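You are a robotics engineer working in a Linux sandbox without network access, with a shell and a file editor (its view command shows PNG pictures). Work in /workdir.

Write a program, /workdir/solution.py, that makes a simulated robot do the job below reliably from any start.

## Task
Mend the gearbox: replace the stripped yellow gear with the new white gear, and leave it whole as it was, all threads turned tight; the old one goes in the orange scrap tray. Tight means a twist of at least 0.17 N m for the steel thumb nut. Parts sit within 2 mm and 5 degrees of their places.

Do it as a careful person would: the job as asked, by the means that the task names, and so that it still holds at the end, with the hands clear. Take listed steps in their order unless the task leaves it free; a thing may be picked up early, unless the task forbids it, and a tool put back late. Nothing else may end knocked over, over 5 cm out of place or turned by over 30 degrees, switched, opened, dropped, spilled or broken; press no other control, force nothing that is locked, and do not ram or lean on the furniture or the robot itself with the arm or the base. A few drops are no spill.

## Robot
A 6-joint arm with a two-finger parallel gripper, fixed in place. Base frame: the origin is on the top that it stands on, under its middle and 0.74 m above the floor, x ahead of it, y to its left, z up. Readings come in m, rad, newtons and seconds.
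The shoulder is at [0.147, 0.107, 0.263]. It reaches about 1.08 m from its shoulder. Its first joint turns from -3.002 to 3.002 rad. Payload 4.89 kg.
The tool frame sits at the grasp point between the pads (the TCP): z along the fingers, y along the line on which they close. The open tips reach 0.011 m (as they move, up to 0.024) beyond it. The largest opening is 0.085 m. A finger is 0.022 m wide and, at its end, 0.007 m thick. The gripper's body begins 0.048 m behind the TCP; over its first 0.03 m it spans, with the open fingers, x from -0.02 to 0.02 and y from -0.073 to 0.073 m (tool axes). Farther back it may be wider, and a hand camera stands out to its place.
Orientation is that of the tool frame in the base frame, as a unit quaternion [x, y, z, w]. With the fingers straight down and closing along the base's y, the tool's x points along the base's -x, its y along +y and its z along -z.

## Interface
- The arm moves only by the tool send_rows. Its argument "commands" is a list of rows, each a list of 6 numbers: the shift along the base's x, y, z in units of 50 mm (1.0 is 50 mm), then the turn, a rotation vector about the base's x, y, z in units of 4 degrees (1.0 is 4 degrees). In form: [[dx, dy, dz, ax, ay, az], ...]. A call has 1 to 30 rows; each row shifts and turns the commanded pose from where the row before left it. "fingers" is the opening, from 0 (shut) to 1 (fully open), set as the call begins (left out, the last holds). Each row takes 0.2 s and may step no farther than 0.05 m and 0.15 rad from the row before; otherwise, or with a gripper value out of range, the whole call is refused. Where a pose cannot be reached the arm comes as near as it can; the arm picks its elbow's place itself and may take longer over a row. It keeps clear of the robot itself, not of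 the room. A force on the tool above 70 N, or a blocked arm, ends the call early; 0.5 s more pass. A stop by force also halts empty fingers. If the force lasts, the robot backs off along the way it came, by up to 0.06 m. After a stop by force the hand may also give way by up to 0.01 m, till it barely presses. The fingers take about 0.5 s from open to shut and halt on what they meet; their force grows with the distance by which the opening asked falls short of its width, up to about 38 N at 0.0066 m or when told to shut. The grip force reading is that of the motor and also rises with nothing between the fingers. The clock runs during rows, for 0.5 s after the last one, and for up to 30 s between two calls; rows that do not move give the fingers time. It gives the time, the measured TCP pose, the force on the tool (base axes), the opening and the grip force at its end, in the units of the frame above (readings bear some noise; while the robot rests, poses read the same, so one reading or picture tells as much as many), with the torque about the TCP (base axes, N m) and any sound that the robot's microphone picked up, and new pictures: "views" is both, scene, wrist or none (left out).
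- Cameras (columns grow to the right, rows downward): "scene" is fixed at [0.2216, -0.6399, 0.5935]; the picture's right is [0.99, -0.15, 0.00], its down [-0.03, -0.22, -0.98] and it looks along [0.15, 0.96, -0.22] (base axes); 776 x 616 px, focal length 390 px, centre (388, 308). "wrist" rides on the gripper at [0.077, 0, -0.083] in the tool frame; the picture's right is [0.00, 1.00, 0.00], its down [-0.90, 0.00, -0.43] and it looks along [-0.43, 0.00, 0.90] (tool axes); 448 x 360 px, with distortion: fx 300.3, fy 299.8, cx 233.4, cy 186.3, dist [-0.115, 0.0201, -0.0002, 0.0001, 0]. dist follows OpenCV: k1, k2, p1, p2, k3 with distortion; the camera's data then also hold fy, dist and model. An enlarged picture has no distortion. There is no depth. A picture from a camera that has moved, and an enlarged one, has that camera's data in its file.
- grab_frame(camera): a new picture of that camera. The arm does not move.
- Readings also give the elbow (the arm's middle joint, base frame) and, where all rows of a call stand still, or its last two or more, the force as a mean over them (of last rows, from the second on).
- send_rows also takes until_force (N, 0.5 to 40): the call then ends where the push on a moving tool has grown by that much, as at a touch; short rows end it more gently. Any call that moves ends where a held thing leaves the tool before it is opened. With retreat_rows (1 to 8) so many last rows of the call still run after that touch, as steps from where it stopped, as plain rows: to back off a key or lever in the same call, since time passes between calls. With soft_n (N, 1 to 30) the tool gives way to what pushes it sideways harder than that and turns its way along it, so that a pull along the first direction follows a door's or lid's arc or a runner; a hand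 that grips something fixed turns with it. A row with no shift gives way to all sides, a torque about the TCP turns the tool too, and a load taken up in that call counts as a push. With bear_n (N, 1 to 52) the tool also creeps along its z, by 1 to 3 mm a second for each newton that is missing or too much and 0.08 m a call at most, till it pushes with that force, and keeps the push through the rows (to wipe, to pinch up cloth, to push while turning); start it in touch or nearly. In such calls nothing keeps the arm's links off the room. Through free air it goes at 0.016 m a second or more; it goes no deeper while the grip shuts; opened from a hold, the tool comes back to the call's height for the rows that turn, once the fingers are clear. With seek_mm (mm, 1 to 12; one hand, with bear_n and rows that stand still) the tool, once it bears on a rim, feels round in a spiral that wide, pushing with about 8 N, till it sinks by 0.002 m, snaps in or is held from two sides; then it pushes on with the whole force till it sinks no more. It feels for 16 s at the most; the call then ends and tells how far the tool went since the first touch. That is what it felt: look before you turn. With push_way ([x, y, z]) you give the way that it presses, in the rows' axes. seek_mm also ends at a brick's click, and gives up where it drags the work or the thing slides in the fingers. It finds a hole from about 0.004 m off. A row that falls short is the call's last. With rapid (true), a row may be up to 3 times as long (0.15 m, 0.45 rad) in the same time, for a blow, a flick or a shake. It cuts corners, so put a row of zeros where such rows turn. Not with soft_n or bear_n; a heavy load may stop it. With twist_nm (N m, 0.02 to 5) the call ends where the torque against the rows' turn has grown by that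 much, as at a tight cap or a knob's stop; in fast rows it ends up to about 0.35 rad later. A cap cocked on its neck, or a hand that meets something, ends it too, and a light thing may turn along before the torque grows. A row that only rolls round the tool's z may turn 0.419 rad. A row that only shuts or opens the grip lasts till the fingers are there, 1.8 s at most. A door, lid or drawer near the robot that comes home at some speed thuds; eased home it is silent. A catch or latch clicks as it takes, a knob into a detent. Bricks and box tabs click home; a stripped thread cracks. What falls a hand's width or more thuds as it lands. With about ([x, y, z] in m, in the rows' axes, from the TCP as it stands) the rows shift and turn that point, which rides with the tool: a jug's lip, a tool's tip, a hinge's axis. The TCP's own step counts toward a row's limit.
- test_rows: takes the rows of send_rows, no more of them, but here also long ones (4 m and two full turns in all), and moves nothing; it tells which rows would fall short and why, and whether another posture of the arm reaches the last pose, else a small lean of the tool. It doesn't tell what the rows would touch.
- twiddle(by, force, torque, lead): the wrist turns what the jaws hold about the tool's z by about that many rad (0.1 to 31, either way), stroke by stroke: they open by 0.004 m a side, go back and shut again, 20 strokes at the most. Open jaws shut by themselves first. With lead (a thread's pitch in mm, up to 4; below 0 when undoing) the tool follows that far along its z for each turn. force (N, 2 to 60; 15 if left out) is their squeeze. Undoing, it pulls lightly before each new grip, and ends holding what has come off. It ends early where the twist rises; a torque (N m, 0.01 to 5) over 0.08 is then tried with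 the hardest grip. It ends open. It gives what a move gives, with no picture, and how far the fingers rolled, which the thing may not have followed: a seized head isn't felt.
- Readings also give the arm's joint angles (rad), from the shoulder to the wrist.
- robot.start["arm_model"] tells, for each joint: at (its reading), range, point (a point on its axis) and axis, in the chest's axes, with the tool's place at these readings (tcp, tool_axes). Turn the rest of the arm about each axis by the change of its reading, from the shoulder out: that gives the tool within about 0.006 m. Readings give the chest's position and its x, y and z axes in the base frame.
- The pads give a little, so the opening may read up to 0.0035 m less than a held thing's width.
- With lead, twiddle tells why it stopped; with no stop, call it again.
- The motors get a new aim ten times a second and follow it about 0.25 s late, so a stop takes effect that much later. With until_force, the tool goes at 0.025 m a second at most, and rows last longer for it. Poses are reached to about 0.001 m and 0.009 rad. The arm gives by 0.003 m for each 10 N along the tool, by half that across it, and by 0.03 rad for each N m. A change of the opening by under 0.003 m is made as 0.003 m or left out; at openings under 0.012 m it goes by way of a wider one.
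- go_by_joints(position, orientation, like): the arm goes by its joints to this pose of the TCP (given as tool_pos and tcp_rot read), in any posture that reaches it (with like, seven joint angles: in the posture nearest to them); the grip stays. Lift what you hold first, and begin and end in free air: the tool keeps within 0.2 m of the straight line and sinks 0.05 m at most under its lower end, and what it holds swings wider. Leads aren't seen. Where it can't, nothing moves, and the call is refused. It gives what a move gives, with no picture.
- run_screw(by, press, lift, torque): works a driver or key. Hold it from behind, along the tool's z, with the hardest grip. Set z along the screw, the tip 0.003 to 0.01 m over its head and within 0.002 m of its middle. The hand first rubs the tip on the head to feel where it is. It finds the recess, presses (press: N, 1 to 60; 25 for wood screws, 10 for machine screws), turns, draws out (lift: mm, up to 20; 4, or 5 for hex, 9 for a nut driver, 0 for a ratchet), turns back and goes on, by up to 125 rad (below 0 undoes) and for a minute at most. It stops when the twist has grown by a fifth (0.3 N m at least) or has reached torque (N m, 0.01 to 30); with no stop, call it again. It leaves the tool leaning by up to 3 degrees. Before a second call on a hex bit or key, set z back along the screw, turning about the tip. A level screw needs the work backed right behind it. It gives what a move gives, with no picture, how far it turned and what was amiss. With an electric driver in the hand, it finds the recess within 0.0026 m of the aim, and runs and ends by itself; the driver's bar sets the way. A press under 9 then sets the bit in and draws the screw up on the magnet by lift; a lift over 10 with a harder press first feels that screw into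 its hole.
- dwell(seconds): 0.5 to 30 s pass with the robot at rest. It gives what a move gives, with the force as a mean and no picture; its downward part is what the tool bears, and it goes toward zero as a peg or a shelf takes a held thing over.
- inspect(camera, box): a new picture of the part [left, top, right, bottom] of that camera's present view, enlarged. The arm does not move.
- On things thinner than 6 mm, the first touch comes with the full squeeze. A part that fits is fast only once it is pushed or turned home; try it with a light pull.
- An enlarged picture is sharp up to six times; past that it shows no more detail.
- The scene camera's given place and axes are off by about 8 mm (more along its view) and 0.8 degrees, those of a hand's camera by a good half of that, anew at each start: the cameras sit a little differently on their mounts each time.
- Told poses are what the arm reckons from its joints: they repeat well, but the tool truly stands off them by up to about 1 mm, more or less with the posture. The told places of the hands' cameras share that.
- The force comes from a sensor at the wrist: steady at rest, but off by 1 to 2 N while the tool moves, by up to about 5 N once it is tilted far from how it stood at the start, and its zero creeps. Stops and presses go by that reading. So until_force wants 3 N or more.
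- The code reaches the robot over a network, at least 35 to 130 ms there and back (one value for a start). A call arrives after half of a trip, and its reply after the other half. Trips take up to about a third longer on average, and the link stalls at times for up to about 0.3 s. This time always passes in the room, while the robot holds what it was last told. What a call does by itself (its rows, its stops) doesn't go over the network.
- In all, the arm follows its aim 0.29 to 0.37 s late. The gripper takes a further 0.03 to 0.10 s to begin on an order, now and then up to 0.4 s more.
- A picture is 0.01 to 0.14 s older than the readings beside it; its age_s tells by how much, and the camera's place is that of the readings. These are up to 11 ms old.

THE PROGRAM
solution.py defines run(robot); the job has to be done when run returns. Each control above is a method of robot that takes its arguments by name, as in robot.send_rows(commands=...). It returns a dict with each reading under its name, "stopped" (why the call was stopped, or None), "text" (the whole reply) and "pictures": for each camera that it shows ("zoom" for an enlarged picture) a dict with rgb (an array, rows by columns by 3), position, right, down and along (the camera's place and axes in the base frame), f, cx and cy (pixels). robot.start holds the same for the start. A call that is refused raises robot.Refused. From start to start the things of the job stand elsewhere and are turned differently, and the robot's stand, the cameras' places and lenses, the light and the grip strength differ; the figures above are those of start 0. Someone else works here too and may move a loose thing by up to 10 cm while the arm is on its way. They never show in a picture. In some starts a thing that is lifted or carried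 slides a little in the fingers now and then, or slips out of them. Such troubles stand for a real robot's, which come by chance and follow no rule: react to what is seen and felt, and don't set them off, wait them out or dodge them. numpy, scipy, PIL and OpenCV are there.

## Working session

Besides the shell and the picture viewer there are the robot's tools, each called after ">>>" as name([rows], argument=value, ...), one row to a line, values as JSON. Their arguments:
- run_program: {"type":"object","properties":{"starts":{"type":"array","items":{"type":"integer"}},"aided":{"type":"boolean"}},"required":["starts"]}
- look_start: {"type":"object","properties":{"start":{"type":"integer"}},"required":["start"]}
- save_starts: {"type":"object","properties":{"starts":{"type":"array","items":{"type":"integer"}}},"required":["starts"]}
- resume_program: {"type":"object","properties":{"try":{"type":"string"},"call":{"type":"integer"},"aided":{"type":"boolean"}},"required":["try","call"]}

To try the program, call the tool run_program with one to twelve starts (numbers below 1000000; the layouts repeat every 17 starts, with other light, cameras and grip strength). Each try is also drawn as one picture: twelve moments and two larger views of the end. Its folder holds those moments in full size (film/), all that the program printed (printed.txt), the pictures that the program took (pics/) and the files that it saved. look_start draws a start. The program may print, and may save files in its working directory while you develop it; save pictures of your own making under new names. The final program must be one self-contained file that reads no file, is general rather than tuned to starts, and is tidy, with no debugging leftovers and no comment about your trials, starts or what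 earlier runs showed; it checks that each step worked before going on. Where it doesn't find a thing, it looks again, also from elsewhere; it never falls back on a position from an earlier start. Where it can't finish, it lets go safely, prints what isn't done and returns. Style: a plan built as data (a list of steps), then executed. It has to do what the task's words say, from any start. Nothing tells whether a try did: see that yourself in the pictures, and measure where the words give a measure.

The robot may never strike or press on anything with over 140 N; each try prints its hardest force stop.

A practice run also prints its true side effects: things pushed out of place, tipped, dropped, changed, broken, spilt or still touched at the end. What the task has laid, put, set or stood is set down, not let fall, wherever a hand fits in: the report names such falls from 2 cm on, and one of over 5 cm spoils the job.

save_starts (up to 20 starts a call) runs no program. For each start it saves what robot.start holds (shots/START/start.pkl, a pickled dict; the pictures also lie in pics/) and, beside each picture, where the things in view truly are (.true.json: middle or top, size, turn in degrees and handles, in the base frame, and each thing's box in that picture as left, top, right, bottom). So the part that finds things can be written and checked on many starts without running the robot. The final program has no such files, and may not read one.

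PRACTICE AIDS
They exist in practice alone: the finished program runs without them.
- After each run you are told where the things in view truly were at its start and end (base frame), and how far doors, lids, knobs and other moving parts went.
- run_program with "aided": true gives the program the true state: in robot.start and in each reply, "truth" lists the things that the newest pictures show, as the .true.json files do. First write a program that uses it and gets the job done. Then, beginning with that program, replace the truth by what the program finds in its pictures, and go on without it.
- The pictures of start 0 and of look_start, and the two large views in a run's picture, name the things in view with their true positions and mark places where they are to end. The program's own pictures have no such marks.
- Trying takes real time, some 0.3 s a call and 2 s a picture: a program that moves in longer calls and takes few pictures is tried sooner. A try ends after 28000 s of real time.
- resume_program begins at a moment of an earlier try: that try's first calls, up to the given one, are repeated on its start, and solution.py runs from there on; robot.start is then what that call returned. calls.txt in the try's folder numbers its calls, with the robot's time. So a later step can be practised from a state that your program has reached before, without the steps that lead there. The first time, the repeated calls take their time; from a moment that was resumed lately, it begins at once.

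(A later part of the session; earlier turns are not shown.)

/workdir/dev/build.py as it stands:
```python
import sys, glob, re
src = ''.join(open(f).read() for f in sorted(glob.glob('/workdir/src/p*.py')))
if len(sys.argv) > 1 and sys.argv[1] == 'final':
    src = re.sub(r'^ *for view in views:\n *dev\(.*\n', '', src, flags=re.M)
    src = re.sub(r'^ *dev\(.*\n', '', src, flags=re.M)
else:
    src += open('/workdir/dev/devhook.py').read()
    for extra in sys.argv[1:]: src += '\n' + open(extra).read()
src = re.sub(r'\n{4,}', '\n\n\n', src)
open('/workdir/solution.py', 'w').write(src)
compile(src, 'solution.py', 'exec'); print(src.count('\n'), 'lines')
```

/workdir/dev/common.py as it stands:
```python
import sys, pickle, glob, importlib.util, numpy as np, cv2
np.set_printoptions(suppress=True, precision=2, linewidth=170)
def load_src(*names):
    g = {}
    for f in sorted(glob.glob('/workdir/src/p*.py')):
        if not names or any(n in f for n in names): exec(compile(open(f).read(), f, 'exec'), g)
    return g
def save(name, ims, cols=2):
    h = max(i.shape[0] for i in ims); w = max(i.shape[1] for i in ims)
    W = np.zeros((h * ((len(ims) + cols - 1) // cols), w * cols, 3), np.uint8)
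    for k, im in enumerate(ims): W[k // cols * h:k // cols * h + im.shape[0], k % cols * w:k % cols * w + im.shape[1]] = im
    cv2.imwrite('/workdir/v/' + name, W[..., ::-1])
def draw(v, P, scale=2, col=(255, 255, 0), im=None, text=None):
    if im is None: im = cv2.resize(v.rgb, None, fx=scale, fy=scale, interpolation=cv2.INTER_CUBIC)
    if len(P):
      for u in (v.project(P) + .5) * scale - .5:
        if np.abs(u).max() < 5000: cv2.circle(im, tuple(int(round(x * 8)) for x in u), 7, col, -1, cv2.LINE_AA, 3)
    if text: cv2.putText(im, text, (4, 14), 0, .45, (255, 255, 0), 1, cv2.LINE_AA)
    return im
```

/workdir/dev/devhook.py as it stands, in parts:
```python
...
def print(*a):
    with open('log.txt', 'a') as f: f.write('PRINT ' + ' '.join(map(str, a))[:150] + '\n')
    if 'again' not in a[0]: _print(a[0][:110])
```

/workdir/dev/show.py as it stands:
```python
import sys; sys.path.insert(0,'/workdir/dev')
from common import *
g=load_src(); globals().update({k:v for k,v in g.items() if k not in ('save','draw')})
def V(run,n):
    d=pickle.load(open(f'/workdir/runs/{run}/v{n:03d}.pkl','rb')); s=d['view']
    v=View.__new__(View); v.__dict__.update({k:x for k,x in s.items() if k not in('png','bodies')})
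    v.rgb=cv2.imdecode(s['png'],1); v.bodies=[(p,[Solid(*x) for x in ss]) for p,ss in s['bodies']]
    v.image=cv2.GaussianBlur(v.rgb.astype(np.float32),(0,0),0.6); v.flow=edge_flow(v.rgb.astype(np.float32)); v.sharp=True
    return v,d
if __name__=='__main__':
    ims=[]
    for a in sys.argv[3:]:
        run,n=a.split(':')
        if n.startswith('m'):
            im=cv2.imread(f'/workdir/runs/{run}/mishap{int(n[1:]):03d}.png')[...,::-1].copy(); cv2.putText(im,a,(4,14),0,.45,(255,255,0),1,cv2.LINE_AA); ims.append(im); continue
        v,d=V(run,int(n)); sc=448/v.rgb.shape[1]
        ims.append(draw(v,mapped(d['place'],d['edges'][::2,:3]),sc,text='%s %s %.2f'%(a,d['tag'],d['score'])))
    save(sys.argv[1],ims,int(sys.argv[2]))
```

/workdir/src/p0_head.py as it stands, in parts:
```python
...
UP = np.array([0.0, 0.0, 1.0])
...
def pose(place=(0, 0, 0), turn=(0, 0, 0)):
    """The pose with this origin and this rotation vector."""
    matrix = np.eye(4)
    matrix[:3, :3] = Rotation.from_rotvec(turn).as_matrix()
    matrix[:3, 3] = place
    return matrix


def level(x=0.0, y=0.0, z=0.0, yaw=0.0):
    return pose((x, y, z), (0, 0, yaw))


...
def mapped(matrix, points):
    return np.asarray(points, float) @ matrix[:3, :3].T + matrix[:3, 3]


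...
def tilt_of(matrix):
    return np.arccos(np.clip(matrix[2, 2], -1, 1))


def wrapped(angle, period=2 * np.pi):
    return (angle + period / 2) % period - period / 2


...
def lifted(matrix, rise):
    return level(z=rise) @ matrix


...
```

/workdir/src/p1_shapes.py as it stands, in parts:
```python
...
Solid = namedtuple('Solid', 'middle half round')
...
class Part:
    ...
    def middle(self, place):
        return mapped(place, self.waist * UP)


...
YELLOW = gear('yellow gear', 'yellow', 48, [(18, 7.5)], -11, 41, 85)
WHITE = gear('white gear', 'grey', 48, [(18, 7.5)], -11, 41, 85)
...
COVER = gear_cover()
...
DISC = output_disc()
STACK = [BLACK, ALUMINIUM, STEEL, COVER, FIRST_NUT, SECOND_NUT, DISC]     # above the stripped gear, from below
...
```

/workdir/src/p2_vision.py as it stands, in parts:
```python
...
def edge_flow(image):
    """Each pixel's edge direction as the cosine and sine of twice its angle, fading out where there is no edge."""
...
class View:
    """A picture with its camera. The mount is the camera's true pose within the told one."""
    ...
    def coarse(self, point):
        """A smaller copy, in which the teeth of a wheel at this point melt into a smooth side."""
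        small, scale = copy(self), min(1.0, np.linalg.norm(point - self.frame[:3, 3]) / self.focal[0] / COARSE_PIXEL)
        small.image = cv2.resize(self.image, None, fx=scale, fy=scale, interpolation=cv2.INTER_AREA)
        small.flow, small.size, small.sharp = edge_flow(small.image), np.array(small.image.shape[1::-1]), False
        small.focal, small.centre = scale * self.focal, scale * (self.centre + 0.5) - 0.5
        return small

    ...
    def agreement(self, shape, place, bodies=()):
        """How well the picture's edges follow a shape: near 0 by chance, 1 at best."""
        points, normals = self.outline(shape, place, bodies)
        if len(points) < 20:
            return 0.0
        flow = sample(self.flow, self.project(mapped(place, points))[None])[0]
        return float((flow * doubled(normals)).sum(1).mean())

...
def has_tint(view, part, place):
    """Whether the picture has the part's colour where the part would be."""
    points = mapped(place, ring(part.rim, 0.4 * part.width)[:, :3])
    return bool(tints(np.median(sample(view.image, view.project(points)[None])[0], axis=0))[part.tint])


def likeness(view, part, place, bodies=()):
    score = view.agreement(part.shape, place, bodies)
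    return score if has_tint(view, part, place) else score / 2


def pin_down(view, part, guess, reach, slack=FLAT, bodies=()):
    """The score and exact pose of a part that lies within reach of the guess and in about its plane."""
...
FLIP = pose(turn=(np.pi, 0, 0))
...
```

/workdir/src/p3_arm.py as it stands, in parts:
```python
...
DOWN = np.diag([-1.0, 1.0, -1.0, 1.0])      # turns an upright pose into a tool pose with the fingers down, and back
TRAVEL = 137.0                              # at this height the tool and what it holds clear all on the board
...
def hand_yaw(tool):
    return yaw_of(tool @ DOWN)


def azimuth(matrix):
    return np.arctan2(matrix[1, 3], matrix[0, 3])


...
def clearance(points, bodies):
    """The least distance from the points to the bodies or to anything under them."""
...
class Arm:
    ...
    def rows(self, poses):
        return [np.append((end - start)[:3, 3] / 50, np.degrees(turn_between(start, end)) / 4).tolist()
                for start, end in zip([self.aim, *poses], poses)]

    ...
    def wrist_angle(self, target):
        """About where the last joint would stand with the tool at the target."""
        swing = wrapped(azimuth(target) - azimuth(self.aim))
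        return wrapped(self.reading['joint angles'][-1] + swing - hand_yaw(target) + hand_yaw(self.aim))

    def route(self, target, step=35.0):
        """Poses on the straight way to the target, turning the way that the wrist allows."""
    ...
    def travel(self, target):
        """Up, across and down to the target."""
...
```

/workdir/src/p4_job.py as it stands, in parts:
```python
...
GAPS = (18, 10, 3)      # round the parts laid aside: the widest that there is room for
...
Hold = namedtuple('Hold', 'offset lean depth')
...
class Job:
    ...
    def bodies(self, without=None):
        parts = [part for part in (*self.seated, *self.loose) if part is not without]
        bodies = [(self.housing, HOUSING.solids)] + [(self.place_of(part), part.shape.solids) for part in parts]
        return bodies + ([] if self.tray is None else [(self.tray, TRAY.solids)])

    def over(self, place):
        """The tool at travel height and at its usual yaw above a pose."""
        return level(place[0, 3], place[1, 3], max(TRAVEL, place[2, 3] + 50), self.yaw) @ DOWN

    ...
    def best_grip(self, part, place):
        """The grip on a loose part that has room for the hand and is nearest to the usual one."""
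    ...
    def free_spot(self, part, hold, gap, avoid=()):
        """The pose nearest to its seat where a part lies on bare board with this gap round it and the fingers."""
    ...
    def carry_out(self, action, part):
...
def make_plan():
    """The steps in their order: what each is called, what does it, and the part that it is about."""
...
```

```bash
cd /workdir && cat > dev/fake.py <<'E'
import sys,time; sys.path.insert(0,'/workdir/dev')
from show import *
P={p.name:p for p in (WHITE,YELLOW,*STACK)}
Part.__repr__=lambda s:s.name
g['dev']=lambda *a,**k:None
class R:
    start=pickle.load(open('/workdir/shots/0/start.pkl','rb'))
    n=0
    def test_rows(self,commands): assert len(commands)<=30; R.n+=1; return ''
def unpack(s):
    v=View.__new__(View); v.__dict__.update({k:x for k,x in s.items() if k not in('png','bodies')})
    v.rgb=cv2.imdecode(s['png'],1); v.bodies=[(p,[Solid(*x) for x in ss]) for p,ss in s['bodies']]
    v.image=cv2.GaussianBlur(v.rgb.astype(np.float32),(0,0),0.6); v.flow=edge_flow(v.rgb.astype(np.float32)); v.sharp=True
    return v
def J(run,n):
    v,d=V(run,n); j=Job(R()); j.housing=d['housing']; j.bench=d.get('bench',d['housing']); j.tray=d.get('tray')
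    j.seated=[P[x] for x in d['seated']]; j.loose={P[k]:x for k,x in d['loose'].items()}
    b=pickle.load(open(f'/workdir/runs/{run}/board.pkl','rb')); j.board=b['board']; j.green=b['green']; j.arm.mount=b['mount']
    G=[(p,[Solid(*x) for x in ss]) for p,ss in b['ground']]; j.ground=G[:1]; j.arm.backdrop=G[1:]
    j.arm.aim=d['tool']; j.arm.reading=dict(j.arm.reading); j.arm.reading['joint angles']=[0]*6+[wrapped(azimuth(d['tool'])-hand_yaw(d['tool']))]
    d['views']=[v]+[unpack(s) for s in d.get('more',[])]
    return j,v,d
E
cat > /tmp/a.py <<'E'
import sys; sys.path.insert(0,'/workdir/dev')
from fake import *
j,v,d=J('019_start134',174)
print(j.arm.backdrop[0][1], j.ground[0][1][0])
g_=j.best_grip(YELLOW,d['place']); print(g_.hold)
j.arm.aim=lifted(g_.tool,133); j.arm.reading['joint angles'][-1]=wrapped(azimuth(j.arm.aim)-hand_yaw(j.arm.aim))
for gap in GAPS:
    t=time.time(); s=j.free_spot(YELLOW,Hold(0,2.51,6),gap); print(gap,None if s is None else s[:3,3],time.time()-t,R.n)
E
python /tmp/a.py 2>&1 | cut -c1-300; grep -n "test_rows" -B1 -A12 dev/geo*.py dev/t*.py | head -40
```

```text
[Solid(middle=array([  0., 248., 150.]), half=array([500., 100., 150.]), round=False)] Solid(middle=array([ -1., -20.,   4.]), half=array([307., 156.,   4.]), round=False)
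Hold(offset=0.0, lean=np.float64(2.5132741228718345), depth=6)
18 [774.7  105.02   7.99] 0.5596327781677246 9
10 [754.7  105.02   7.99] 0.6048030853271484 14
3 [354.69 -24.95   7.99] 0.9758780002593994 19
```

```bash
cd /workdir && cat > dev/x_reach.py <<'E'
def run(robot):
    job = Job(robot)
    for name, action, part in make_plan()[:3]: job.carry_out(action, part)
    arm = job.arm; arm.travel(job.over(job.housing)); why = {}
    with open('reach.txt', 'w') as f:
        for lean in (-0.65, 0.65, 1.0):
            f.write('lean %.2f\n' % lean)
            for y in (50, -120):
                row = []
                for x in (-220, -110, 0, 110, 220):
                    s = ''
                    for yaw in np.radians(np.arange(-135, 181, 45)):
                        t = job.bench @ level(x, y, 38, job.facing + yaw) @ pose(turn=(0, lean, 0)) @ DOWN
                        above = lifted(t, TRAVEL - t[2, 3]); poses = arm.route(above)[::4] + [above, t]
                        txt = robot.test_rows(commands=arm.rows(poses)); txt = txt if isinstance(txt, str) else txt['text']
                        ok = 'would fall short' not in txt
                        s += '#' if ok else '.'
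                        if not ok: why.setdefault((lean, round(yaw, 1)), txt[:330])
                    row.append(s)
                f.write('%5d ' % y + ' '.join(row) + '\n')
        for k, v in why.items(): f.write('%s %s\n' % (k, v))
E
python dev/build.py dev/x_reach.py
```

```text
1501 lines
```

>>> run_program(starts=[134,146], aided=true)

```text
start 134: the program ran to its end; ended at 66 s after 263 calls; force stops 0; side effects: none; picture: runs/020_start134/film.png
truly, at the start (base frame, m): new white gear middle [0.687, 0.042, 0.017], turned 51.0 degrees; black gear middle [0.564, 0.095, 0.059], turned 0.0 degrees; aluminium gear middle [0.534, 0.095, 0.068], turned 0.0 degrees; steel output gear middle [0.564, 0.095, 0.082], turned 0.0 degrees; blue gear cover middle [0.545, 0.095, 0.082], turned 0.0 degrees; red output disc middle [0.564, 0.095, 0.092], turned 0.0 degrees; steel thumb nut middle [0.485, 0.095, 0.093], turned 0.0 degrees; steel thumb nut middle [0.605, 0.095, 0.093], turned 0.0 degrees; stripped yellow gear middle [0.534, 0.095, 0.05], turned 0.0 degrees; gear scrap top [0.305, 0.165, 0.012], turned 0.0 degrees; gearbox housing middle [0.545, 0.095, 0.053], turned 0.0 degrees; green work board middle [0.545, 0.075, 0.009], turned 0.0 degrees; gearbox leaflet middle [0.486, 0.403, 0.133], turned 9.0 degrees; orange scrap tray middle [0.305, 0.165, 0.021], turned 0.0 degrees
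truly, at the end (base frame, m): new white gear middle [0.687, 0.042, 0.017], turned 51.0 degrees; black gear middle [0.564, 0.095, 0.059], turned 0.0 degrees; aluminium gear middle [0.534, 0.095, 0.068], turned 0.0 degrees; steel output gear middle [0.564, 0.095, 0.082], turned 0.0 degrees; blue gear cover middle [0.545, 0.095, 0.082], turned 0.0 degrees; red output disc middle [0.564, 0.095, 0.092], turned 0.0 degrees; steel thumb nut middle [0.485, 0.095, 0.093], turned 0.0 degrees; steel thumb nut middle [0.605, 0.095, 0.093], turned 0.0 degrees; stripped yellow gear middle [0.534, 0.095, 0.05], turned 0.0 degrees; gear scrap top [0.305, 0.165, 0.012], turned 0.0 degrees; gearbox housing middle [0.545, 0.095, 0.053], turned 0.0 degrees; green work board middle [0.545, 0.075, 0.009], turned 0.0 degrees; orange scrap tray middle [0.305, 0.165, 0.021], turned 0.0 degrees; gearbox leaflet middle [0.486, 0.403, 0.133], turned 9.0 degrees

start 146: the program ran to its end; ended at 71 s after 262 calls; force stops 0; side effects: none; picture: runs/020_start146/film.png
truly, at the start (base frame, m): new white gear middle [0.082, -0.68, 0.017], turned 102.0 degrees; black gear middle [0.095, -0.514, 0.059], turned -90.0 degrees; aluminium gear middle [0.095, -0.484, 0.068], turned -90.0 degrees; steel output gear middle [0.095, -0.514, 0.082], turned -90.0 degrees; blue gear cover middle [0.095, -0.495, 0.082], turned -90.0 degrees; red output disc middle [0.095, -0.514, 0.092], turned -90.0 degrees; steel thumb nut middle [0.095, -0.435, 0.093], turned -90.0 degrees; steel thumb nut middle [0.095, -0.555, 0.093], turned -90.0 degrees; stripped yellow gear middle [0.095, -0.484, 0.05], turned -90.0 degrees; gear scrap top [0.165, -0.255, 0.012], turned -90.0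 degrees
truly, at the end (base frame, m): new white gear middle [0.082, -0.68, 0.017], turned 102.0 degrees; black gear middle [0.095, -0.514, 0.059], turned -90.0 degrees; aluminium gear middle [0.095, -0.484, 0.068], turned -90.0 degrees; steel output gear middle [0.095, -0.514, 0.082], turned -90.0 degrees; blue gear cover middle [0.095, -0.495, 0.082], turned -90.0 degrees; red output disc middle [0.095, -0.514, 0.092], turned -90.0 degrees; steel thumb nut middle [0.095, -0.435, 0.093], turned -90.0 degrees; steel thumb nut middle [0.095, -0.555, 0.093], turned -90.0 degrees; stripped yellow gear middle [0.095, -0.484, 0.05], turned -90.0 degrees; gear scrap top [0.165, -0.255, 0.012], turned -90.0 degrees; gearbox housing middle [0.095, -0.495, 0.053], turned -90.0 degrees; green work board middle [0.075, -0.495, 0.009], turned -90.0 degrees; gearbox leaflet middle [0.366, -0.435, 0.133], turned -85.0 degrees; orange scrap tray middle [0.165, -0.255, 0.021], turned -90.0 degrees
```

```bash
cd /workdir && head -9 runs/020_start134/reach.txt; head -9 runs/020_start146/reach.txt; tail -n +10 runs/020_start134/reach.txt | cut -c1-360 | head -8
```

```text
lean -0.65
   50 ###...#. ###..##. #######. #######. #######.
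 -120 ##...### ###.#### ######## ######## ########
lean 0.65
   50 ..#####. .######. #######. #######. #######.
 -120 .#####.. #######. ######## ######## ########
lean 1.00
   50 .######. .######. #######. #######. ###..##.
 -120 .#####.. ######.. ######## ######## ###.####
lean -0.65
   50 ##...... ###....# ####..## #######. #######.
 -120 ........ ##...... ###....# ###....# ####...#
lean 0.65
   50 ...###.. ..#####. ..###### ######## ########
 -120 ........ ....##.. ...####. ..#####. .######.
lean 1.00
   50 ...###.. ...###.. ..#####. .######. ###.###.
 -120 ....#... ...###.. ...###.. ..#####. .#..###.
(-0.65, np.float64(0.0)) would fall short: row 3, 4, 5 (row 3: the arm would meet the robot's body; short by 0.065 m and 0.192 rad; no clear posture reaches the last pose from here; it does with the tool turned by [-0.14, -0.192, -0.105] rad about the base axes)
(-0.65, np.float64(0.8)) would fall short: row 4, 5, 6 (row 4: the arm would meet the robot's body; short by 0.063 m and 0.279 rad; no clear posture reaches the last pose from here; it does with the tool turned by [-0.192, 0.192, 0.0] rad about the base axes)
(-0.65, np.float64(1.6)) would fall short: row 8 (row 8: the arm would meet the robot's body; short by 0.068 m and 0.0 rad; no clear posture reaches the last pose from here; it does with the tool turned by [0.0, -0.209, -0.157] rad about the base axes)
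(-0.65, np.float64(3.1)) would fall short: row 10, 11, 12 (row 10: joint 6 at its end (1 is at the shoulder); short by 0.007 m and 0.105 rad; another posture of the arm reaches the last pose)
(-0.65, np.float64(-0.8)) would fall short: row 4, 5, 6 (row 4: the arm would meet the robot's body; short by 0.074 m and 0.297 rad; no clear posture reaches the last pose from here; it does with the tool turned by [0.035, 0.227, -0.105] rad about the base axes)
(0.65, np.float64(-2.4)) would fall short: row 7, 8, 9, 10 (row 7: the arm would meet the robot's body; short by 0.025 m and 0.262 rad; no clear posture reaches the last pose from here; it does with the tool turned by [0.14, 0.14, 0.157] rad about the base axes)
(0.65, np.float64(-1.6)) would fall short: row 8 (row 8: the arm would meet the robot's body; short by 0.07 m and 0.0 rad; no clear posture reaches the last pose from here; it does with the tool turned by [0.0, 0.209, 0.157] rad about the base axes)
(0.65, np.float64(3.1)) would fall short: row 9, 10, 11, 12 (row 9: the arm would meet the robot's body; short by 0.026 m and 0.367 rad; no clear posture reaches the last pose from here; it does with the tool turned by [-0.14, -0.192, -0.105] rad about the base axes)
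```

```bash
cd /workdir && for s in 134 136; do awk '/step drop blue/{p=1} /RESULT blue/{print; p=0} p' runs/019_start$s/log.txt | grep -v "examine\|spots\|housing #" | cut -c1-215 | head -34; done
```

```text
 860.5 step drop blue cover
 865.0 grip [0. 0. 2.] opening 44 room inf tcp [543.9 95.8 136.5] yaw 0.1 lean [0.23 -0.11] F [-0.6 0.6 0.7] M [-0.07 -0.10 -0.02] w 33.3 ff 0  
 874.2 gripped blue cover tcp [544.0 95.5 102.7] yaw 0.3 lean [-0.23 -0.12] F [-0.7 0.9 1.7] M [-0.09 -0.04 -0.01] w 30.1 ff 45  
INJECT drop blue cover at [-0. -8.]
PRINT the blue cover slipped out of the fingers; trying again
 879.1 mishap tcp [544.3 53.8 136.6] yaw 0.3 lean [-0.23 -0.23] F [0.2 1.3 0.6] M [-0.17 0.04 -0.03] w 0.0 ff 32  
        truth blue gear cover [0.544, 0.095, 0.082] 0.0 0
 895.3 grip [60.  0.  2.] opening 44 room -10.2 tcp [615.9 117.0 136.7] yaw 11.7 lean [0.14 -0.22] F [-0.2 1.1 0.4] M [-0.13 -0.06 -0.02] w 35.8 ff 0  
PRINT the arm was stopped: stopped in row 6: the force on the tool passed its limit at 80 N (the readings are from after the stop); the commanded pose is no
 902.2 mishap tcp [556.5 117.8 102.5] yaw 0.2 lean [-0.23 1.37] F [-0.9 1.3 6.1] M [-0.15 0.00 -0.03] w 0.0 ff 0 stopped in row 6: the force on the tool passed its limit at 80 N (the  
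        truth black gear [0.563, 0.095, 0.059] 0.0 1 | steel output gear [0.563, 0.096, 0.082] 2.0 1 | blue gear cover [0.545, 0.096, 0.083] 0.0 8
 954.6 study blue cover #89 s=0.43 at [761.8 -99.2 17.4] yaw -0.1 tilt 62.0 guess [750 -43 16] truth [([0.545, 0.095, 0.082], 0.0, 0)]
1005.0 study blue cover #90 s=0.30 at [736.0 -86.1 -10.1] yaw 0.1 tilt 65.6 guess [736 -68 16] truth [([0.545, 0.095, 0.082], 0.0, 0)]
1055.5 study blue cover #91 s=0.13 at [725.0 227.2 3.5] yaw -0.2 tilt 69.7 guess [730 223 16] truth [([0.545, 0.095, 0.082], 0.0, 0)]
1106.0 study blue cover #92 s=0.10 at [710.2 103.8 23.0] yaw 31.0 tilt 76.9 guess [720 120 16] truth [([0.545, 0.095, 0.082], 0.0, 0)]
1156.4 study blue cover #93 s=0.42 at [520.1 -86.4 -6.9] yaw 179.8 tilt 68.3 guess [517 -68 16] truth [([0.545, 0.095, 0.082], 0.0, 0)]
1206.9 study blue cover #94 s=0.37 at [492.0 299.3 10.0] yaw -166.6 tilt 37.8 guess [510 223 16] truth [([0.545, 0.095, 0.082], 0.0, 0)]
1257.4 study blue cover #95 s=0.50 at [545.6 91.5 58.9] yaw -2.5 tilt 19.2 guess [556 117 8] truth [([0.545, 0.095, 0.082], 0.0, 0)]
1308.7 study blue cover #96 s=0.93 at [544.4 95.0 77.4] yaw 0.2 tilt 0.4 guess [543 95 80] truth [([0.545, 0.095, 0.082], 0.0, 0)]
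1345.8 grip [0. 0. 2.] opening 44 room 6.2 tcp [544.4 93.5 136.6] yaw 0.2 lean [0.23 -0.46] F [-0.4 0.0 0.6] M [0.04 -0.07 -0.01] w 0.0 ff 0  
1356.2 gripped blue cover tcp [544.4 94.9 101.9] yaw 0.2 lean [0.23 -0.46] F [-0.2 0.3 0.4] M [0.00 -0.11 0.00] w 30.1 ff 45  
1368.4 touch -1.2 blue cover tcp [544.7 -5.5 31.7] yaw -0.2 lean [0.11 -0.00] F [-0.6 0.3 0.6] M [-0.01 -0.08 -0.02] w 30.1 ff 44 stopped in row 15: the force on the tool changed by as much as was ask 
RESULT blue cover ok 512 s [('blue gear cover', [0.545, -0.005, 0.012], 0.0, 0)]
1637.4 step drop blue cover
1641.8 grip [0. 0. 2.] opening 44 room inf tcp [543.2 94.7 137.1] yaw 0.2 lean [-0.11 -0.11] F [0.2 0.1 -1.0] M [0.00 0.06 -0.03] w 33.2 ff 0  
1650.7 gripped blue cover tcp [543.8 94.3 103.3] yaw 0.2 lean [0.11 0.00] F [0.1 0.1 -0.9] M [-0.01 0.14 0.00] w 30.0 ff 41  
INJECT drop blue cover at [ 0. -8.]
PRINT the blue cover slipped out of the fingers; trying again
1655.5 mishap tcp [544.5 53.2 137.2] yaw 0.2 lean [-0.00 -0.00] F [0.6 0.5 -1.2] M [-0.06 0.12 -0.03] w 0.0 ff 30  
        truth blue gear cover [0.544, 0.095, 0.082] 0.0 0
1669.3 grip [60.  0.  2.] opening 44 room -8.6 tcp [617.2 115.7 137.4] yaw 11.3 lean [0.01 -0.11] F [0.9 0.3 -1.2] M [-0.02 0.16 -0.01] w 36.0 ff 0  
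PRINT the arm was stopped: stopped in row 6: the force on the tool passed its limit at 80 N (the readings are from after the stop); the commanded pose is no
1675.7 mishap tcp [558.6 117.8 102.5] yaw 0.2 lean [-0.35 0.92] F [1.6 2.7 3.6] M [0.05 0.14 -0.04] w 0.0 ff 0 stopped in row 6: the force on the tool passed its limit at 80 N (the  
        truth blue gear cover [0.545, 0.094, 0.083] 0.0 7
1722.7 study blue cover #198 s=0.49 at [763.2 -85.9 -9.6] yaw 0.0 tilt 65.2 guess [756 -47 16] truth [([0.545, 0.094, 0.082], 0.0, 0)]
1773.2 study blue cover #199 s=0.49 at [697.9 -101.8 19.7] yaw 177.1 tilt 66.1 guess [734 -69 16] truth [([0.545, 0.094, 0.082], 0.0, 0)]
1823.6 study blue cover #200 s=0.39 at [681.7 224.5 26.0] yaw 21.4 tilt 39.0 guess [733 223 16] truth [([0.545, 0.094, 0.082], 0.0, 0)]
1874.0 study blue cover #201 s=0.17 at [502.7 -86.8 -11.2] yaw -180.0 tilt 67.4 guess [517 -68 16] truth [([0.545, 0.094, 0.082], 0.0, 0)]
1924.4 study blue cover #202 s=0.32 at [514.1 221.2 32.9] yaw 176.2 tilt 63.4 guess [509 224 16] truth [([0.545, 0.094, 0.082], 0.0, 0)]
1974.9 study blue cover #203 s=0.60 at [565.8 68.2 8.2] yaw -179.8 tilt 5.7 guess [557 116 8] truth [([0.545, 0.094, 0.082], 0.0, 0)]
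2018.0 grip [-60.   0.   2.] opening 44 room -7.7 tcp [626.9 54.5 137.8] yaw -179.7 lean [0.47 -5.83] F [0.4 0.1 -0.9] M [0.01 0.09 -0.02] w 0.0 ff 0  
PRINT the arm was stopped: stopped in row 6: the force on the tool passed its limit at 70 N (the readings are from after the stop); the commanded pose is no
2030.0 mishap tcp [566.8 66.7 93.1] yaw 0.1 lean [0.00 -0.23] F [-1.7 -1.0 3.9] M [0.10 0.05 0.01] w 0.0 ff 0 stopped in row 6: the force on the tool passed its limit at 70 N (the  
        truth black gear [0.563, 0.094, 0.059] 0.0 1 | steel output gear [0.563, 0.094, 0.081] -2.0 2 | blue gear cover [0.545, 0.095, 0.082] 0.0 0
2087.1 study blue cover #219 s=0.30 at [726.3 221.2 33.2] yaw 3.4 tilt 63.5 guess [759 220 16] truth [([0.545, 0.095, 0.082], 1.0, 0)]
2137.5 study blue cover #220 s=0.44 at [753.7 -85.7 -14.0] yaw 179.9 tilt 61.3 guess [747 -71 16] truth [([0.545, 0.095, 0.082], 1.0, 0)]
2187.9 study blue cover #221 s=0.28 at [708.8 221.2 32.5] yaw -178.8 tilt 63.3 guess [731 223 16] truth [([0.545, 0.095, 0.082], 1.0, 0)]
2238.2 study blue cover #222 s=0.28 at [543.1 -100.9 17.7] yaw -175.6 tilt 66.0 guess [516 -68 16] truth [([0.545, 0.095, 0.082], 1.0, 0)]
2288.7 study blue cover #223 s=0.30 at [514.4 222.9 29.5] yaw 179.8 tilt 63.3 guess [509 223 16] truth [([0.545, 0.095, 0.082], 1.0, 0)]
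2339.1 study blue cover #224 s=0.41 at [540.6 68.1 5.2] yaw -179.9 tilt 6.2 guess [566 68 8] truth [([0.545, 0.095, 0.082], 1.0, 0)]
2390.3 study blue cover #225 s=0.92 at [544.5 94.7 77.7] yaw 0.5 tilt 0.2 guess [544 94 80] truth [([0.545, 0.095, 0.082], 1.0, 0)]
2427.1 grip [0. 0. 2.] opening 44 room 6.6 tcp [544.0 95.2 136.4] yaw 0.6 lean [-0.23 -0.12] F [-0.2 -0.1 -1.0] M [0.03 0.02 -0.03] w 0.0 ff 0  
2436.4 gripped blue cover tcp [544.2 94.8 102.4] yaw 0.6 lean [0.23 -0.34] F [-0.1 0.4 -0.3] M [-0.03 0.16 -0.03] w 30.0 ff 40  
2448.2 touch -0.1 blue cover tcp [544.4 -4.9 32.8] yaw 0.2 lean [0.23 0.00] F [0.0 0.5 -0.5] M [-0.05 0.12 -0.03] w 30.0 ff 40 stopped in row 13: the force on the tool changed by as much as was ask 
RESULT blue cover ok 815 s [('blue gear cover', [0.545, -0.005, 0.012], 0.0, 0)]
```

```bash
cd /workdir && python dev/cases.py 019 ok 150 | grep -v "g(0,8.0)$" | cut -c1-190
```

```text
130 blu ok ['544,097,082t0'] S103:.34/20 S104:.91/0 g(0,5.8)
132 ste ok ['489,04,026t14'] S90:.97/13 g(0,4.6)
132 whi ok ['655,108,021t11'] S194:.47/175 g(143,8.0) MISS S208:.21/12 S209:.35/127 S210:.00/11 g(0,5.5)
133 blu ok ['544,095,082t0'] S101:.22/32 S102:.37/86 S103:.91/0 g(0,6.2)
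134 blu ok ['544,095,082t0'] g(0,-10.2) STOP S89:.43/62 S90:.30/65 S91:.13/69 S92:.10/76 S93:.42/68 S94:.37/37 S95:.50/19 S96:.93/0 g(0,6.2)
135 sec ok ['672,101,015t0'] g(0,4.9)
135 bla ok ['586,021,022t15'] S203:.62/15 g(0,4.7)
135 whi ok ['655,078,021t11'] g(0,2.5)
136 sec ok ['605,094,099t0'] S49:.08/21 S50:.87/0 g(0,inf)
136 fir ok ['755,035,015t0'] S75:.76/90 g(60,2.4) REACH S89:.75/89 g(60,4.9) REACH S103:.73/89 g(60,3.4) REACH S117:.77/89 g(60,6.4) REACH S131:.73/89 g(60,4.9) REACH S145:.77/89 
136 blu ok ['544,095,082t0'] g(0,-8.6) STOP S198:.49/65 S199:.49/66 S200:.39/39 S201:.17/67 S202:.32/63 S203:.60/5 g(0,-7.7) STOP S219:.30/63 S220:.44/61 S221:.28/63 S222:.28/66 S
138 sec ok ['638,065,022t0'] S52:.94/0 g(0,3.7)
138 blu ok ['545,095,082t0'] S82:.48/36 S83:.89/0 g(0,5.7)
140 sec ok ['672,095,015t0'] g(0,7.7)
140 whi ok ['647,088,022t14'] MISS S180:.95/0 g(0,8.0) D slip S196:.93/14 g(0,5.6)
```

```bash
cd /workdir && awk '/step drop alum/{p=1} /RESULT alum/{print; p=0} p' runs/019_start133/log.txt | grep -v "examine\|spots\|housing #" | cut -c1-200 | sed -n 5,22p; python dev/show.py a.png 3 019_start133:157 019_start133:m158 019_start133:m186 019_start133:288 019_start133:m289 019_start138:149
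```

```text
PRINT the aluminium gear slipped out of the fingers; trying again
1444.3 mishap tcp [450.3 100.8 136.4] yaw -0.0 lean [0.00 0.34] F [-0.1 0.3 0.5] M [-0.02 -0.05 0.00] w 0.0 ff 26  
        truth aluminium gear [0.48, 0.149, 0.02] 62.0 158 | steel thumb nut [0.504, 0.04, 0.02] 27.0 90 | steel thumb nut [0.367, 0.034, 0.015] 100.0 180
1482.8 study aluminium gear #157 s=0.86 at [481.2 151.8 28.1] yaw 177.8 tilt 157.8 guess [489 160 17] truth [([0.48, 0.149, 0.02], 62.0, 158)]
1482.8 grip [0.  2.3 6. ] opening 57 room 2.8 tcp [568.9 34.4 187.4] yaw 135.0 lean [11.97 -11.69] F [-0.5 -0.3 0.1] M [0.05 -0.07 -0.01] w 49.3 ff 0  
PRINT the fingers met something on their way down; trying again
1523.0 mishap tcp [487.1 135.1 55.8] yaw 96.0 lean [11.11 -24.67] F [-0.6 0.5 -0.2] M [0.00 -0.06 0.00] w 57.3 ff 0 stopped in row 5: the force on the tool changed by as much as was aske 
        truth aluminium gear [0.48, 0.149, 0.02] 62.0 158 | steel thumb nut [0.504, 0.04, 0.02] 27.0 90 | steel thumb nut [0.367, 0.034, 0.015] 100.0 180
1560.0 study aluminium gear #171 s=0.91 at [481.3 151.8 28.2] yaw 170.1 tilt 157.8 guess [487 160 17] truth [([0.48, 0.149, 0.02], 62.0, 158)]
1560.0 grip [0.  2.3 6. ] opening 57 room -0.9 tcp [566.7 34.0 187.3] yaw 134.9 lean [12.27 -12.08] F [-0.2 -0.3 -0.2] M [0.06 -0.01 0.01] w 57.3 ff 0  
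1607.6 dragged tcp [481.1 180.6 52.4] yaw 0.2 lean [-0.23 0.11] F [-0.5 -0.5 -0.3] M [0.07 -0.13 0.00] w 0.0 ff 31  
PRINT the fingers had no room round the aluminium gear; trying again
1609.7 mishap tcp [480.6 181.0 136.7] yaw 0.2 lean [-0.23 0.11] F [0.0 0.2 -0.1] M [-0.03 -0.06 -0.02] w 0.0 ff 31  
        truth aluminium gear [0.479, 0.149, 0.02] 62.0 158 | steel thumb nut [0.504, 0.04, 0.02] 27.0 90 | steel thumb nut [0.367, 0.034, 0.015] 100.0 180
1643.4 study aluminium gear #185 s=0.82 at [479.7 151.8 28.2] yaw 178.9 tilt 158.1 guess [485 160 17] truth [([0.479, 0.149, 0.02], 62.0, 158)]
1643.4 grip [0.  2.3 6. ] opening 57 room 2.8 tcp [565.5 34.4 187.8] yaw 135.1 lean [12.18 -11.77] F [-1.2 0.3 0.1] M [-0.04 -0.17 0.00] w 49.3 ff 0  
PRINT the fingers met something on their way down; trying again
1676.2 mishap tcp [480.1 142.2 41.9] yaw 88.3 lean [-2.17 -25.06] F [-0.4 0.4 0.3] M [-0.01 -0.16 -0.02] w 57.3 ff 0 stopped in row 9: the force on the tool changed by as much as was aske 
```

View /workdir/v/a.png

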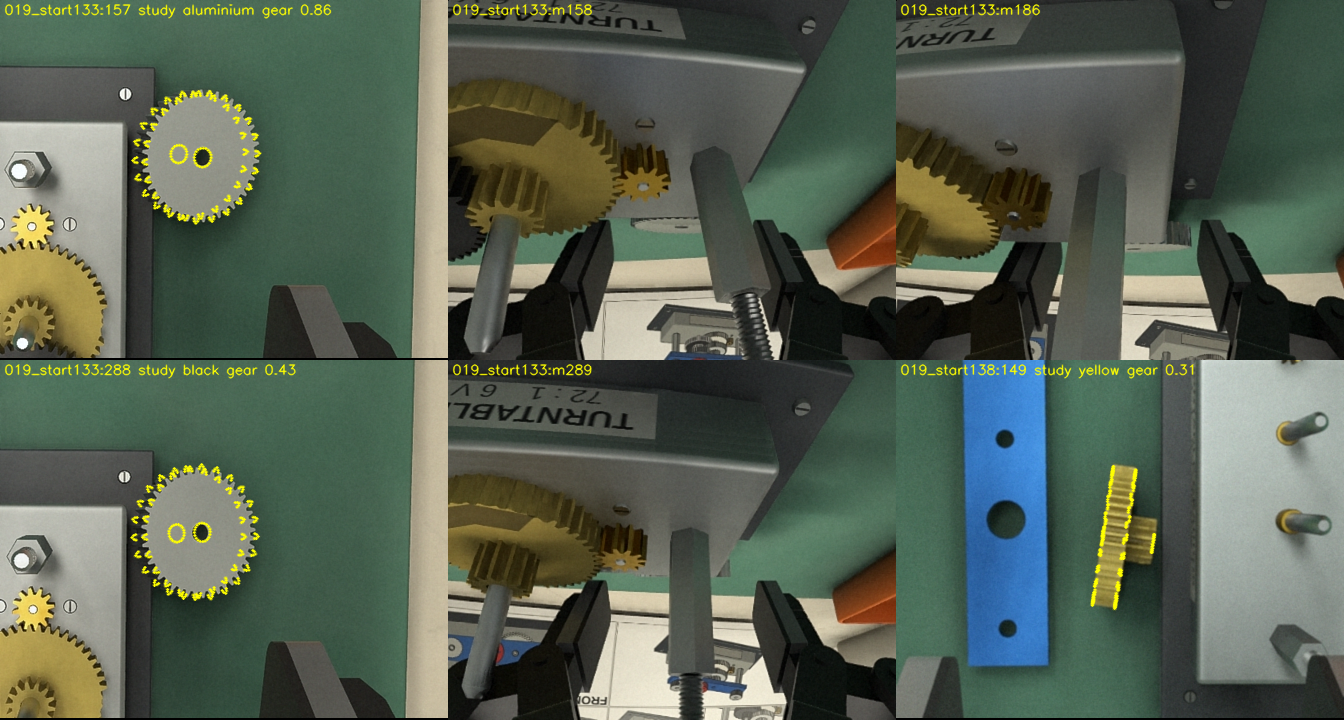

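```bash
cd /workdir && cat > dev/stud1.py <<'E'
import sys,re; sys.path.insert(0,'/workdir/dev')
from fake import *
H={'white gear':18,'yellow gear':18,'black gear':18,'aluminium gear':18,'steel gear':27,'blue cover':8,'red disc':9,'first thumb nut':14,'second thumb nut':14}
def err(part,place,truth):
    mid=mapped(place,H[part.name]/2*UP); best=(999,999)
    for t in truth or []:
        dt=abs(np.degrees(tilt_of(place))-(t[3] or 0))
        if part in (COVER,DISC): dt=min(dt,abs(180-np.degrees(tilt_of(place))-(t[3] or 0)))
        best=min(best,(np.linalg.norm(mid-1000*np.array(t[1])),dt))
    return best
def cases(pat='019'):
    for f in sorted(glob.glob(f'/workdir/runs/{pat}*/log.txt')):
        for m in re.finditer(r' study (.*) #(\d+) ',open(f).read()): yield f.split('/')[-2],int(m.group(2)),P[m.group(1)]
if __name__=='__main__':
  out=[]
  for run,n,part in cases():
    j,v,d=J(run,n); place=d['place']; B=j.bodies(without=part); views=d['views']
    e=err(part,place,d['truth'])
    fine=sorted(likeness(w,part,place,B) for w in views)
    co=sorted(w.coarse(part.middle(place)).agreement(part.rough,place,B) for w in views)
    gap=clearance(mapped(place,part.shape.edges[:,:3]),B+j.ground+j.arm.backdrop)
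    tint=sum(has_tint(w,part,place) for w in views)
    out.append((run[-3:],n,part.name[:3],e,fine,co,gap,np.degrees(tilt_of(place)),tint))
  pickle.dump(out,open('/tmp/stud1.pkl','wb')); print(len(out))
E
time python dev/stud1.py; cat > /tmp/a.py <<'E'
import pickle,numpy as np
o=pickle.load(open('/tmp/stud1.pkl','rb'))
good=[x for x in o if x[3][0]<3.5 and x[3][1]<8]; bad=[x for x in o if x not in good]
def pr(x): print(x[0],x[1],x[2],'e%.0f/%.0f'%x[3],'fine',' '.join('%.2f'%f for f in x[4][::-1][:4]),'co',' '.join('%.2f'%f for f in x[5][::-1][:4]),'gap %.1f tilt %.0f tint %d'%x[6:])
print(len(good),len(bad),'good gap range',min(x[6] for x in good),max(x[6] for x in good))
for x in sorted(good,key=lambda x:x[4][-2])[:14]: pr(x)
print('bad, plausible'); pb=[x for x in bad if -4<x[6]<6]; print(len(pb))
for x in sorted(pb,key=lambda x:-x[4][-2])[:34]: pr(x)
E
python /tmp/a.py
```

```text
302
91 211 good gap range -8.949592402345182 3.0933756286633507
140 102 ste e2/7 fine 0.61 0.27 0.16 0.13 co 0.58 0.40 0.40 0.36 gap 0.8 tilt 137 tint 5
138 149 yel e1/0 fine 0.40 0.31 0.26 0.22 co 0.89 0.81 0.79 0.75 gap -2.2 tilt 90 tint 5
138 169 yel e1/0 fine 0.39 0.35 0.26 0.25 co 0.88 0.81 0.79 0.74 gap -2.5 tilt 90 tint 5
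131 176 bla e2/0 fine 0.86 0.44 0.30 -0.06 co 0.91 0.84 0.80 0.79 gap -2.2 tilt 90 tint 5
137 256 sec e1/0 fine 0.65 0.47 0.38 0.34 co 0.51 0.50 0.50 0.49 gap -1.0 tilt 90 tint 4
133 137 ste e1/0 fine 0.53 0.50 0.43 0.33 co 0.61 0.58 0.49 0.46 gap -2.5 tilt 90 tint 5
146 289 whi e2/1 fine 0.53 0.52 0.50 0.39 co 0.72 0.72 0.72 0.72 gap 3.1 tilt 90 tint 5
130 83 fir e1/1 fine 0.60 0.56 0.47 0.44 co 0.62 0.57 0.52 0.51 gap -1.2 tilt 89 tint 5
140 118 ste e0/0 fine 0.70 0.57 0.44 0.16 co 0.71 0.62 0.44 0.40 gap -1.7 tilt 130 tint 5
130 69 fir e1/0 fine 0.61 0.59 0.59 0.57 co 0.58 0.55 0.52 0.49 gap -1.3 tilt 90 tint 5
131 130 ste e2/0 fine 0.77 0.62 0.56 0.38 co 0.79 0.78 0.69 0.50 gap -1.6 tilt 130 tint 5
134 47 sec e1/1 fine 0.73 0.62 0.50 0.50 co 0.71 0.68 0.61 0.53 gap -0.9 tilt 91 tint 5
135 203 bla e1/0 fine 0.65 0.62 0.59 0.54 co 0.92 0.91 0.89 0.88 gap -1.0 tilt 15 tint 5
138 130 bla e1/0 fine 0.76 0.67 0.63 0.42 co 0.89 0.88 0.86 0.79 gap -1.5 tilt 146 tint 5
bad, plausible
50
137 257 sec e93/0 fine 1.00 0.99 0.10 0.08 co 0.83 0.83 0.19 0.06 gap 1.6 tilt 90 tint 5
137 374 sec e111/48 fine 0.99 0.98 0.17 0.16 co 0.61 0.61 0.23 0.20 gap 0.2 tilt 42 tint 5
135 95 red e999/999 fine 0.99 0.97 0.97 0.96 co 0.80 0.73 0.68 0.64 gap -0.3 tilt 87 tint 5
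133 316 bla e170/99 fine 0.57 0.57 0.38 0.20 co 0.91 0.89 0.80 0.76 gap 0.5 tilt 156 tint 5
133 302 bla e170/99 fine 0.58 0.56 0.42 0.13 co 0.92 0.91 0.79 0.78 gap 0.6 tilt 156 tint 5
133 330 bla e170/98 fine 0.56 0.54 0.41 0.13 co 0.91 0.90 0.83 0.82 gap 1.0 tilt 155 tint 5
137 237 sec e9/2 fine 0.57 0.53 0.12 0.11 co 0.55 0.32 0.19 0.01 gap -0.9 tilt 92 tint 4
133 344 bla e170/99 fine 0.54 0.52 0.40 0.20 co 0.91 0.89 0.82 0.77 gap 0.4 tilt 156 tint 5
137 209 red e999/999 fine 0.50 0.50 0.50 0.10 co 0.86 0.86 0.86 0.72 gap 0.5 tilt 89 tint 1
137 181 red e999/999 fine 0.50 0.50 0.05 0.00 co 0.93 0.93 0.92 0.86 gap -0.5 tilt 89 tint 1
137 180 red e999/999 fine 0.50 0.50 0.50 0.11 co 0.82 0.82 0.81 0.68 gap -0.6 tilt 89 tint 0
137 195 red e999/999 fine 0.50 0.50 0.49 0.09 co 0.85 0.84 0.83 0.64 gap -1.6 tilt 89 tint 0
135 109 red e999/999 fine 0.49 0.49 0.49 0.13 co 0.89 0.88 0.87 0.71 gap 0.2 tilt 89 tint 0
135 134 red e999/999 fine 0.50 0.49 0.09 0.00 co 0.85 0.80 0.52 0.51 gap 0.1 tilt 90 tint 0
136 199 blu e253/66 fine 0.50 0.49 0.31 0.12 co 0.88 0.86 0.59 0.31 gap -2.2 tilt 66 tint 0
146 209 whi e109/87 fine 0.50 0.49 0.49 0.45 co 0.93 0.93 0.93 0.92 gap -2.3 tilt 4 tint 5
135 129 red e999/999 fine 0.48 0.48 0.46 0.45 co 0.87 0.86 0.85 0.83 gap 0.6 tilt 88 tint 1
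137 211 red e999/999 fine 0.49 0.48 0.00 0.00 co 0.89 0.86 0.25 0.24 gap -3.2 tilt 85 tint 0
146 239 whi e109/88 fine 0.48 0.48 0.47 0.44 co 0.93 0.93 0.93 0.92 gap -1.8 tilt 3 tint 5
132 194 whi e239/164 fine 0.48 0.47 0.23 0.20 co 0.77 0.67 0.65 0.65 gap -2.3 tilt 175 tint 5
135 61 red e999/999 fine 0.50 0.45 0.11 0.00 co 0.95 0.91 0.33 0.00 gap -1.8 tilt 82 tint 0
133 372 bla e166/99 fine 0.50 0.44 0.36 0.33 co 0.84 0.81 0.80 0.80 gap 1.0 tilt 156 tint 5
133 288 bla e171/98 fine 0.47 0.43 0.33 0.23 co 0.82 0.82 0.81 0.75 gap 0.4 tilt 155 tint 5
133 358 bla e169/99 fine 0.44 0.43 0.28 0.13 co 0.89 0.85 0.76 0.73 gap 1.3 tilt 156 tint 5
134 89 blu e295/62 fine 0.45 0.43 0.43 0.16 co 0.84 0.80 0.71 0.41 gap 4.0 tilt 62 tint 0
146 269 whi e109/88 fine 0.43 0.43 0.42 0.39 co 0.93 0.93 0.92 0.92 gap -1.5 tilt 3 tint 5
140 87 ste e3/9 fine 0.67 0.39 0.21 0.13 co 0.53 0.42 0.32 0.22 gap 1.2 tilt 139 tint 5
139 145 whi e78/98 fine 0.37 0.37 0.33 0.25 co 0.91 0.88 0.87 0.86 gap -1.6 tilt 134 tint 0
132 209 whi e131/117 fine 0.36 0.35 0.35 0.26 co 0.90 0.88 0.88 0.87 gap -1.5 tilt 128 tint 0
139 144 whi e78/98 fine 0.37 0.35 0.35 0.26 co 0.90 0.88 0.88 0.87 gap -1.8 tilt 134 tint 0
136 202 blu e142/63 fine 0.49 0.32 0.13 0.12 co 0.77 0.68 0.34 0.23 gap 2.2 tilt 63 tint 0
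137 69 red e999/999 fine 0.31 0.31 0.31 0.21 co 0.77 0.76 0.75 0.56 gap 0.9 tilt 76 tint 0
136 219 blu e228/64 fine 0.49 0.30 0.10 0.05 co 0.77 0.63 0.15 0.13 gap 3.0 tilt 64 tint 0
146 130 alu e97/141 fine 0.22 0.22 0.16 0.16 co 0.70 0.68 0.67 0.67 gap -1.6 tilt 141 tint 5
real	1m21.834s
user	1m15.439s
sys	0m1.803s
```

```bash
cd /workdir && cat > /tmp/a.py <<'E'
import pickle,numpy as np
o=pickle.load(open('/tmp/stud1.pkl','rb'))
good=[x for x in o if x[3][0]<3.5 and x[3][1]<8]; bad=[x for x in o if x not in good]
S=lambda x:(x[4][2]+x[5][2])/2*(x[8]>=3)
def pr(x): print(x[0],x[1],x[2],'e%.0f/%.0f'%x[3],'S %.2f'%S(x),'gap %.1f tilt %.0f tint %d'%x[6:],end=' || ')
for x in good:
    if x[6]<-2.6 or S(x)<0.52: pr(x)
print('\nbad')
for x in sorted(bad,key=lambda x:-S(x)):
    if S(x)>0.3 and -12<x[6]<12: pr(x)
E
python /tmp/a.py
```

```text
130 83 fir e1/1 S 0.49 gap -1.2 tilt 89 tint 5 || 133 137 ste e1/0 S 0.46 gap -2.5 tilt 90 tint 5 || 133 428 yel e1/0 S 0.63 gap -2.6 tilt 90 tint 5 || 134 174 yel e0/0 S 0.82 gap -8.2 tilt 180 tint 5 || 136 131 fir e1/1 S 0.46 gap -0.2 tilt 89 tint 5 || 136 145 fir e1/0 S 0.48 gap -0.2 tilt 90 tint 5 || 137 240 sec e1/0 S 0.89 gap -8.9 tilt 0 tint 5 || 137 256 sec e1/0 S 0.44 gap -1.0 tilt 90 tint 4 || 140 102 ste e2/7 S 0.28 gap 0.8 tilt 137 tint 5 || 140 118 ste e0/0 S 0.44 gap -1.7 tilt 130 tint 5 || 
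bad
135 95 red e999/999 S 0.82 gap -0.3 tilt 87 tint 5 || 135 81 red e999/999 S 0.82 gap 11.3 tilt 84 tint 4 || 146 209 whi e109/87 S 0.71 gap -2.3 tilt 4 tint 5 || 146 239 whi e109/88 S 0.70 gap -1.8 tilt 3 tint 5 || 146 169 bla e8/75 S 0.70 gap -4.9 tilt 49 tint 5 || 146 269 whi e109/88 S 0.67 gap -1.5 tilt 3 tint 5 || 137 360 sec e239/76 S 0.63 gap 11.5 tilt 76 tint 5 || 133 330 bla e170/98 S 0.62 gap 1.0 tilt 155 tint 5 || 133 344 bla e170/99 S 0.61 gap 0.4 tilt 156 tint 5 || 133 302 bla e170/99 S 0.61 gap 0.6 tilt 156 tint 5 || 133 316 bla e170/99 S 0.59 gap 0.5 tilt 156 tint 5 || 146 225 whi e115/86 S 0.59 gap -11.6 tilt 177 tint 5 || 133 372 bla e166/99 S 0.58 gap 1.0 tilt 156 tint 5 || 146 255 whi e116/85 S 0.57 gap -11.7 tilt 176 tint 5 || 133 288 bla e171/98 S 0.57 gap 0.4 tilt 155 tint 5 || 146 285 whi e116/86 S 0.55 gap -10.7 tilt 177 tint 5 || 132 208 whi e241/1 S 0.52 gap -0.3 tilt 12 tint 5 || 133 358 bla e169/99 S 0.52 gap 1.3 tilt 156 tint 5 || 136 273 ste e33/5 S 0.49 gap -10.3 tilt 5 tint 5 || 132 194 whi e239/164 S 0.44 gap -2.3 tilt 175 tint 5 || 146 145 alu e97/144 S 0.44 gap -1.6 tilt 144 tint 5 || 146 146 alu e101/144 S 0.44 gap -6.6 tilt 144 tint 5 || 140 104 ste e15/3 S 0.43 gap 7.2 tilt 127 tint 5 || 146 130 alu e97/141 S 0.42 gap -1.6 tilt 141 tint 5 || 146 167 bla e113/13 S 0.39 gap -8.3 tilt 137 tint 5 || 140 103 ste e94/125 S 0.33 gap -10.5 tilt 5 tint 5 || 134 134 alu e194/4 S 0.31 gap -9.6 tilt 4 tint 4 || 
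```

```bash
cd /workdir && cat > /tmp/a.py <<'E'
import sys,re; sys.path.insert(0,'/workdir/dev')
from fake import *
res=[]
for f in sorted(glob.glob('/workdir/runs/019*/log.txt')):
    run=f.split('/')[-2]
    for m in re.finditer(r' examine (\w+ thumb nut) #(\d+) s=(\S+)',open(f).read()):
        if float(m.group(3))<0.55: continue
        j,v,d=J(run,int(m.group(2))); part=P[m.group(1)]; B=j.bodies(without=part)
        fl=d['place']@FLIP@level(z=-14)
        s,p=pin_down(v,part,fl,1.5,bodies=B)
        res.append((round(s-d['score'],2),run[-3:],int(m.group(2)),round(d['score'],2),round(s,2),int(d['place'][2,3])))
res.sort(reverse=True); print(len(res)); print(res[:40]); print(res[-3:])
E
python /tmp/a.py
```

```text
136
[(0.2, '133', 35, 0.63, 0.82, 8), (0.19, '138', 64, 0.71, 0.9, 8), (0.19, '133', 64, 0.64, 0.83, 8), (0.19, '133', 38, 0.64, 0.83, 8), (0.18, '139', 40, 0.71, 0.88, 8), (0.18, '133', 52, 0.63, 0.81, 8), (0.18, '131', 77, 0.66, 0.83, 7), (0.18, '131', 69, 0.64, 0.82, 7), (0.18, '131', 63, 0.66, 0.84, 7), (0.17, '138', 65, 0.73, 0.9, 8), (0.17, '133', 49, 0.64, 0.81, 8), (0.17, '131', 66, 0.65, 0.82, 7), (0.17, '131', 46, 0.65, 0.81, 7), (0.16, '133', 84, 0.71, 0.87, 8), (0.16, '133', 46, 0.65, 0.81, 8), (0.16, '133', 33, 0.71, 0.87, 8), (0.16, '131', 80, 0.66, 0.82, 8), (0.16, '131', 74, 0.67, 0.83, 8), (0.16, '131', 62, 0.67, 0.83, 8), (0.16, '131', 51, 0.67, 0.83, 8), (0.16, '131', 43, 0.68, 0.84, 7), (0.15, '139', 41, 0.73, 0.88, 8), (0.15, '133', 58, 0.66, 0.81, 8), (0.15, '131', 71, 0.66, 0.81, 7), (0.15, '131', 48, 0.67, 0.81, 7), (0.14, '133', 54, 0.66, 0.8, 8), (0.14, '132', 38, 0.66, 0.8, 7), (0.14, '132', 36, 0.66, 0.8, 7), (0.14, '132', 32, 0.67, 0.81, 8), (0.14, '132', 27, 0.64, 0.78, 7), (0.14, '132', 26, 0.69, 0.82, 8), (0.14, '131', 57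, 0.69, 0.83, 8), (0.14, '131', 54, 0.66, 0.8, 7), (0.14, '131', 52, 0.68, 0.82, 7), (0.14, '131', 42, 0.66, 0.81, 8), (0.14, '131', 41, 0.79, 0.94, 8), (0.13, '133', 60, 0.67, 0.8, 8), (0.13, '133', 40, 0.68, 0.8, 8), (0.13, '131', 81, 0.68, 0.81, 7), (0.13, '131', 68, 0.69, 0.82, 7)]
[(-0.84, '136', 51, 0.91, 0.07, 91), (-0.85, '146', 18, 0.92, 0.07, 86), (-0.85, '134', 29, 0.91, 0.06, 85)]
```

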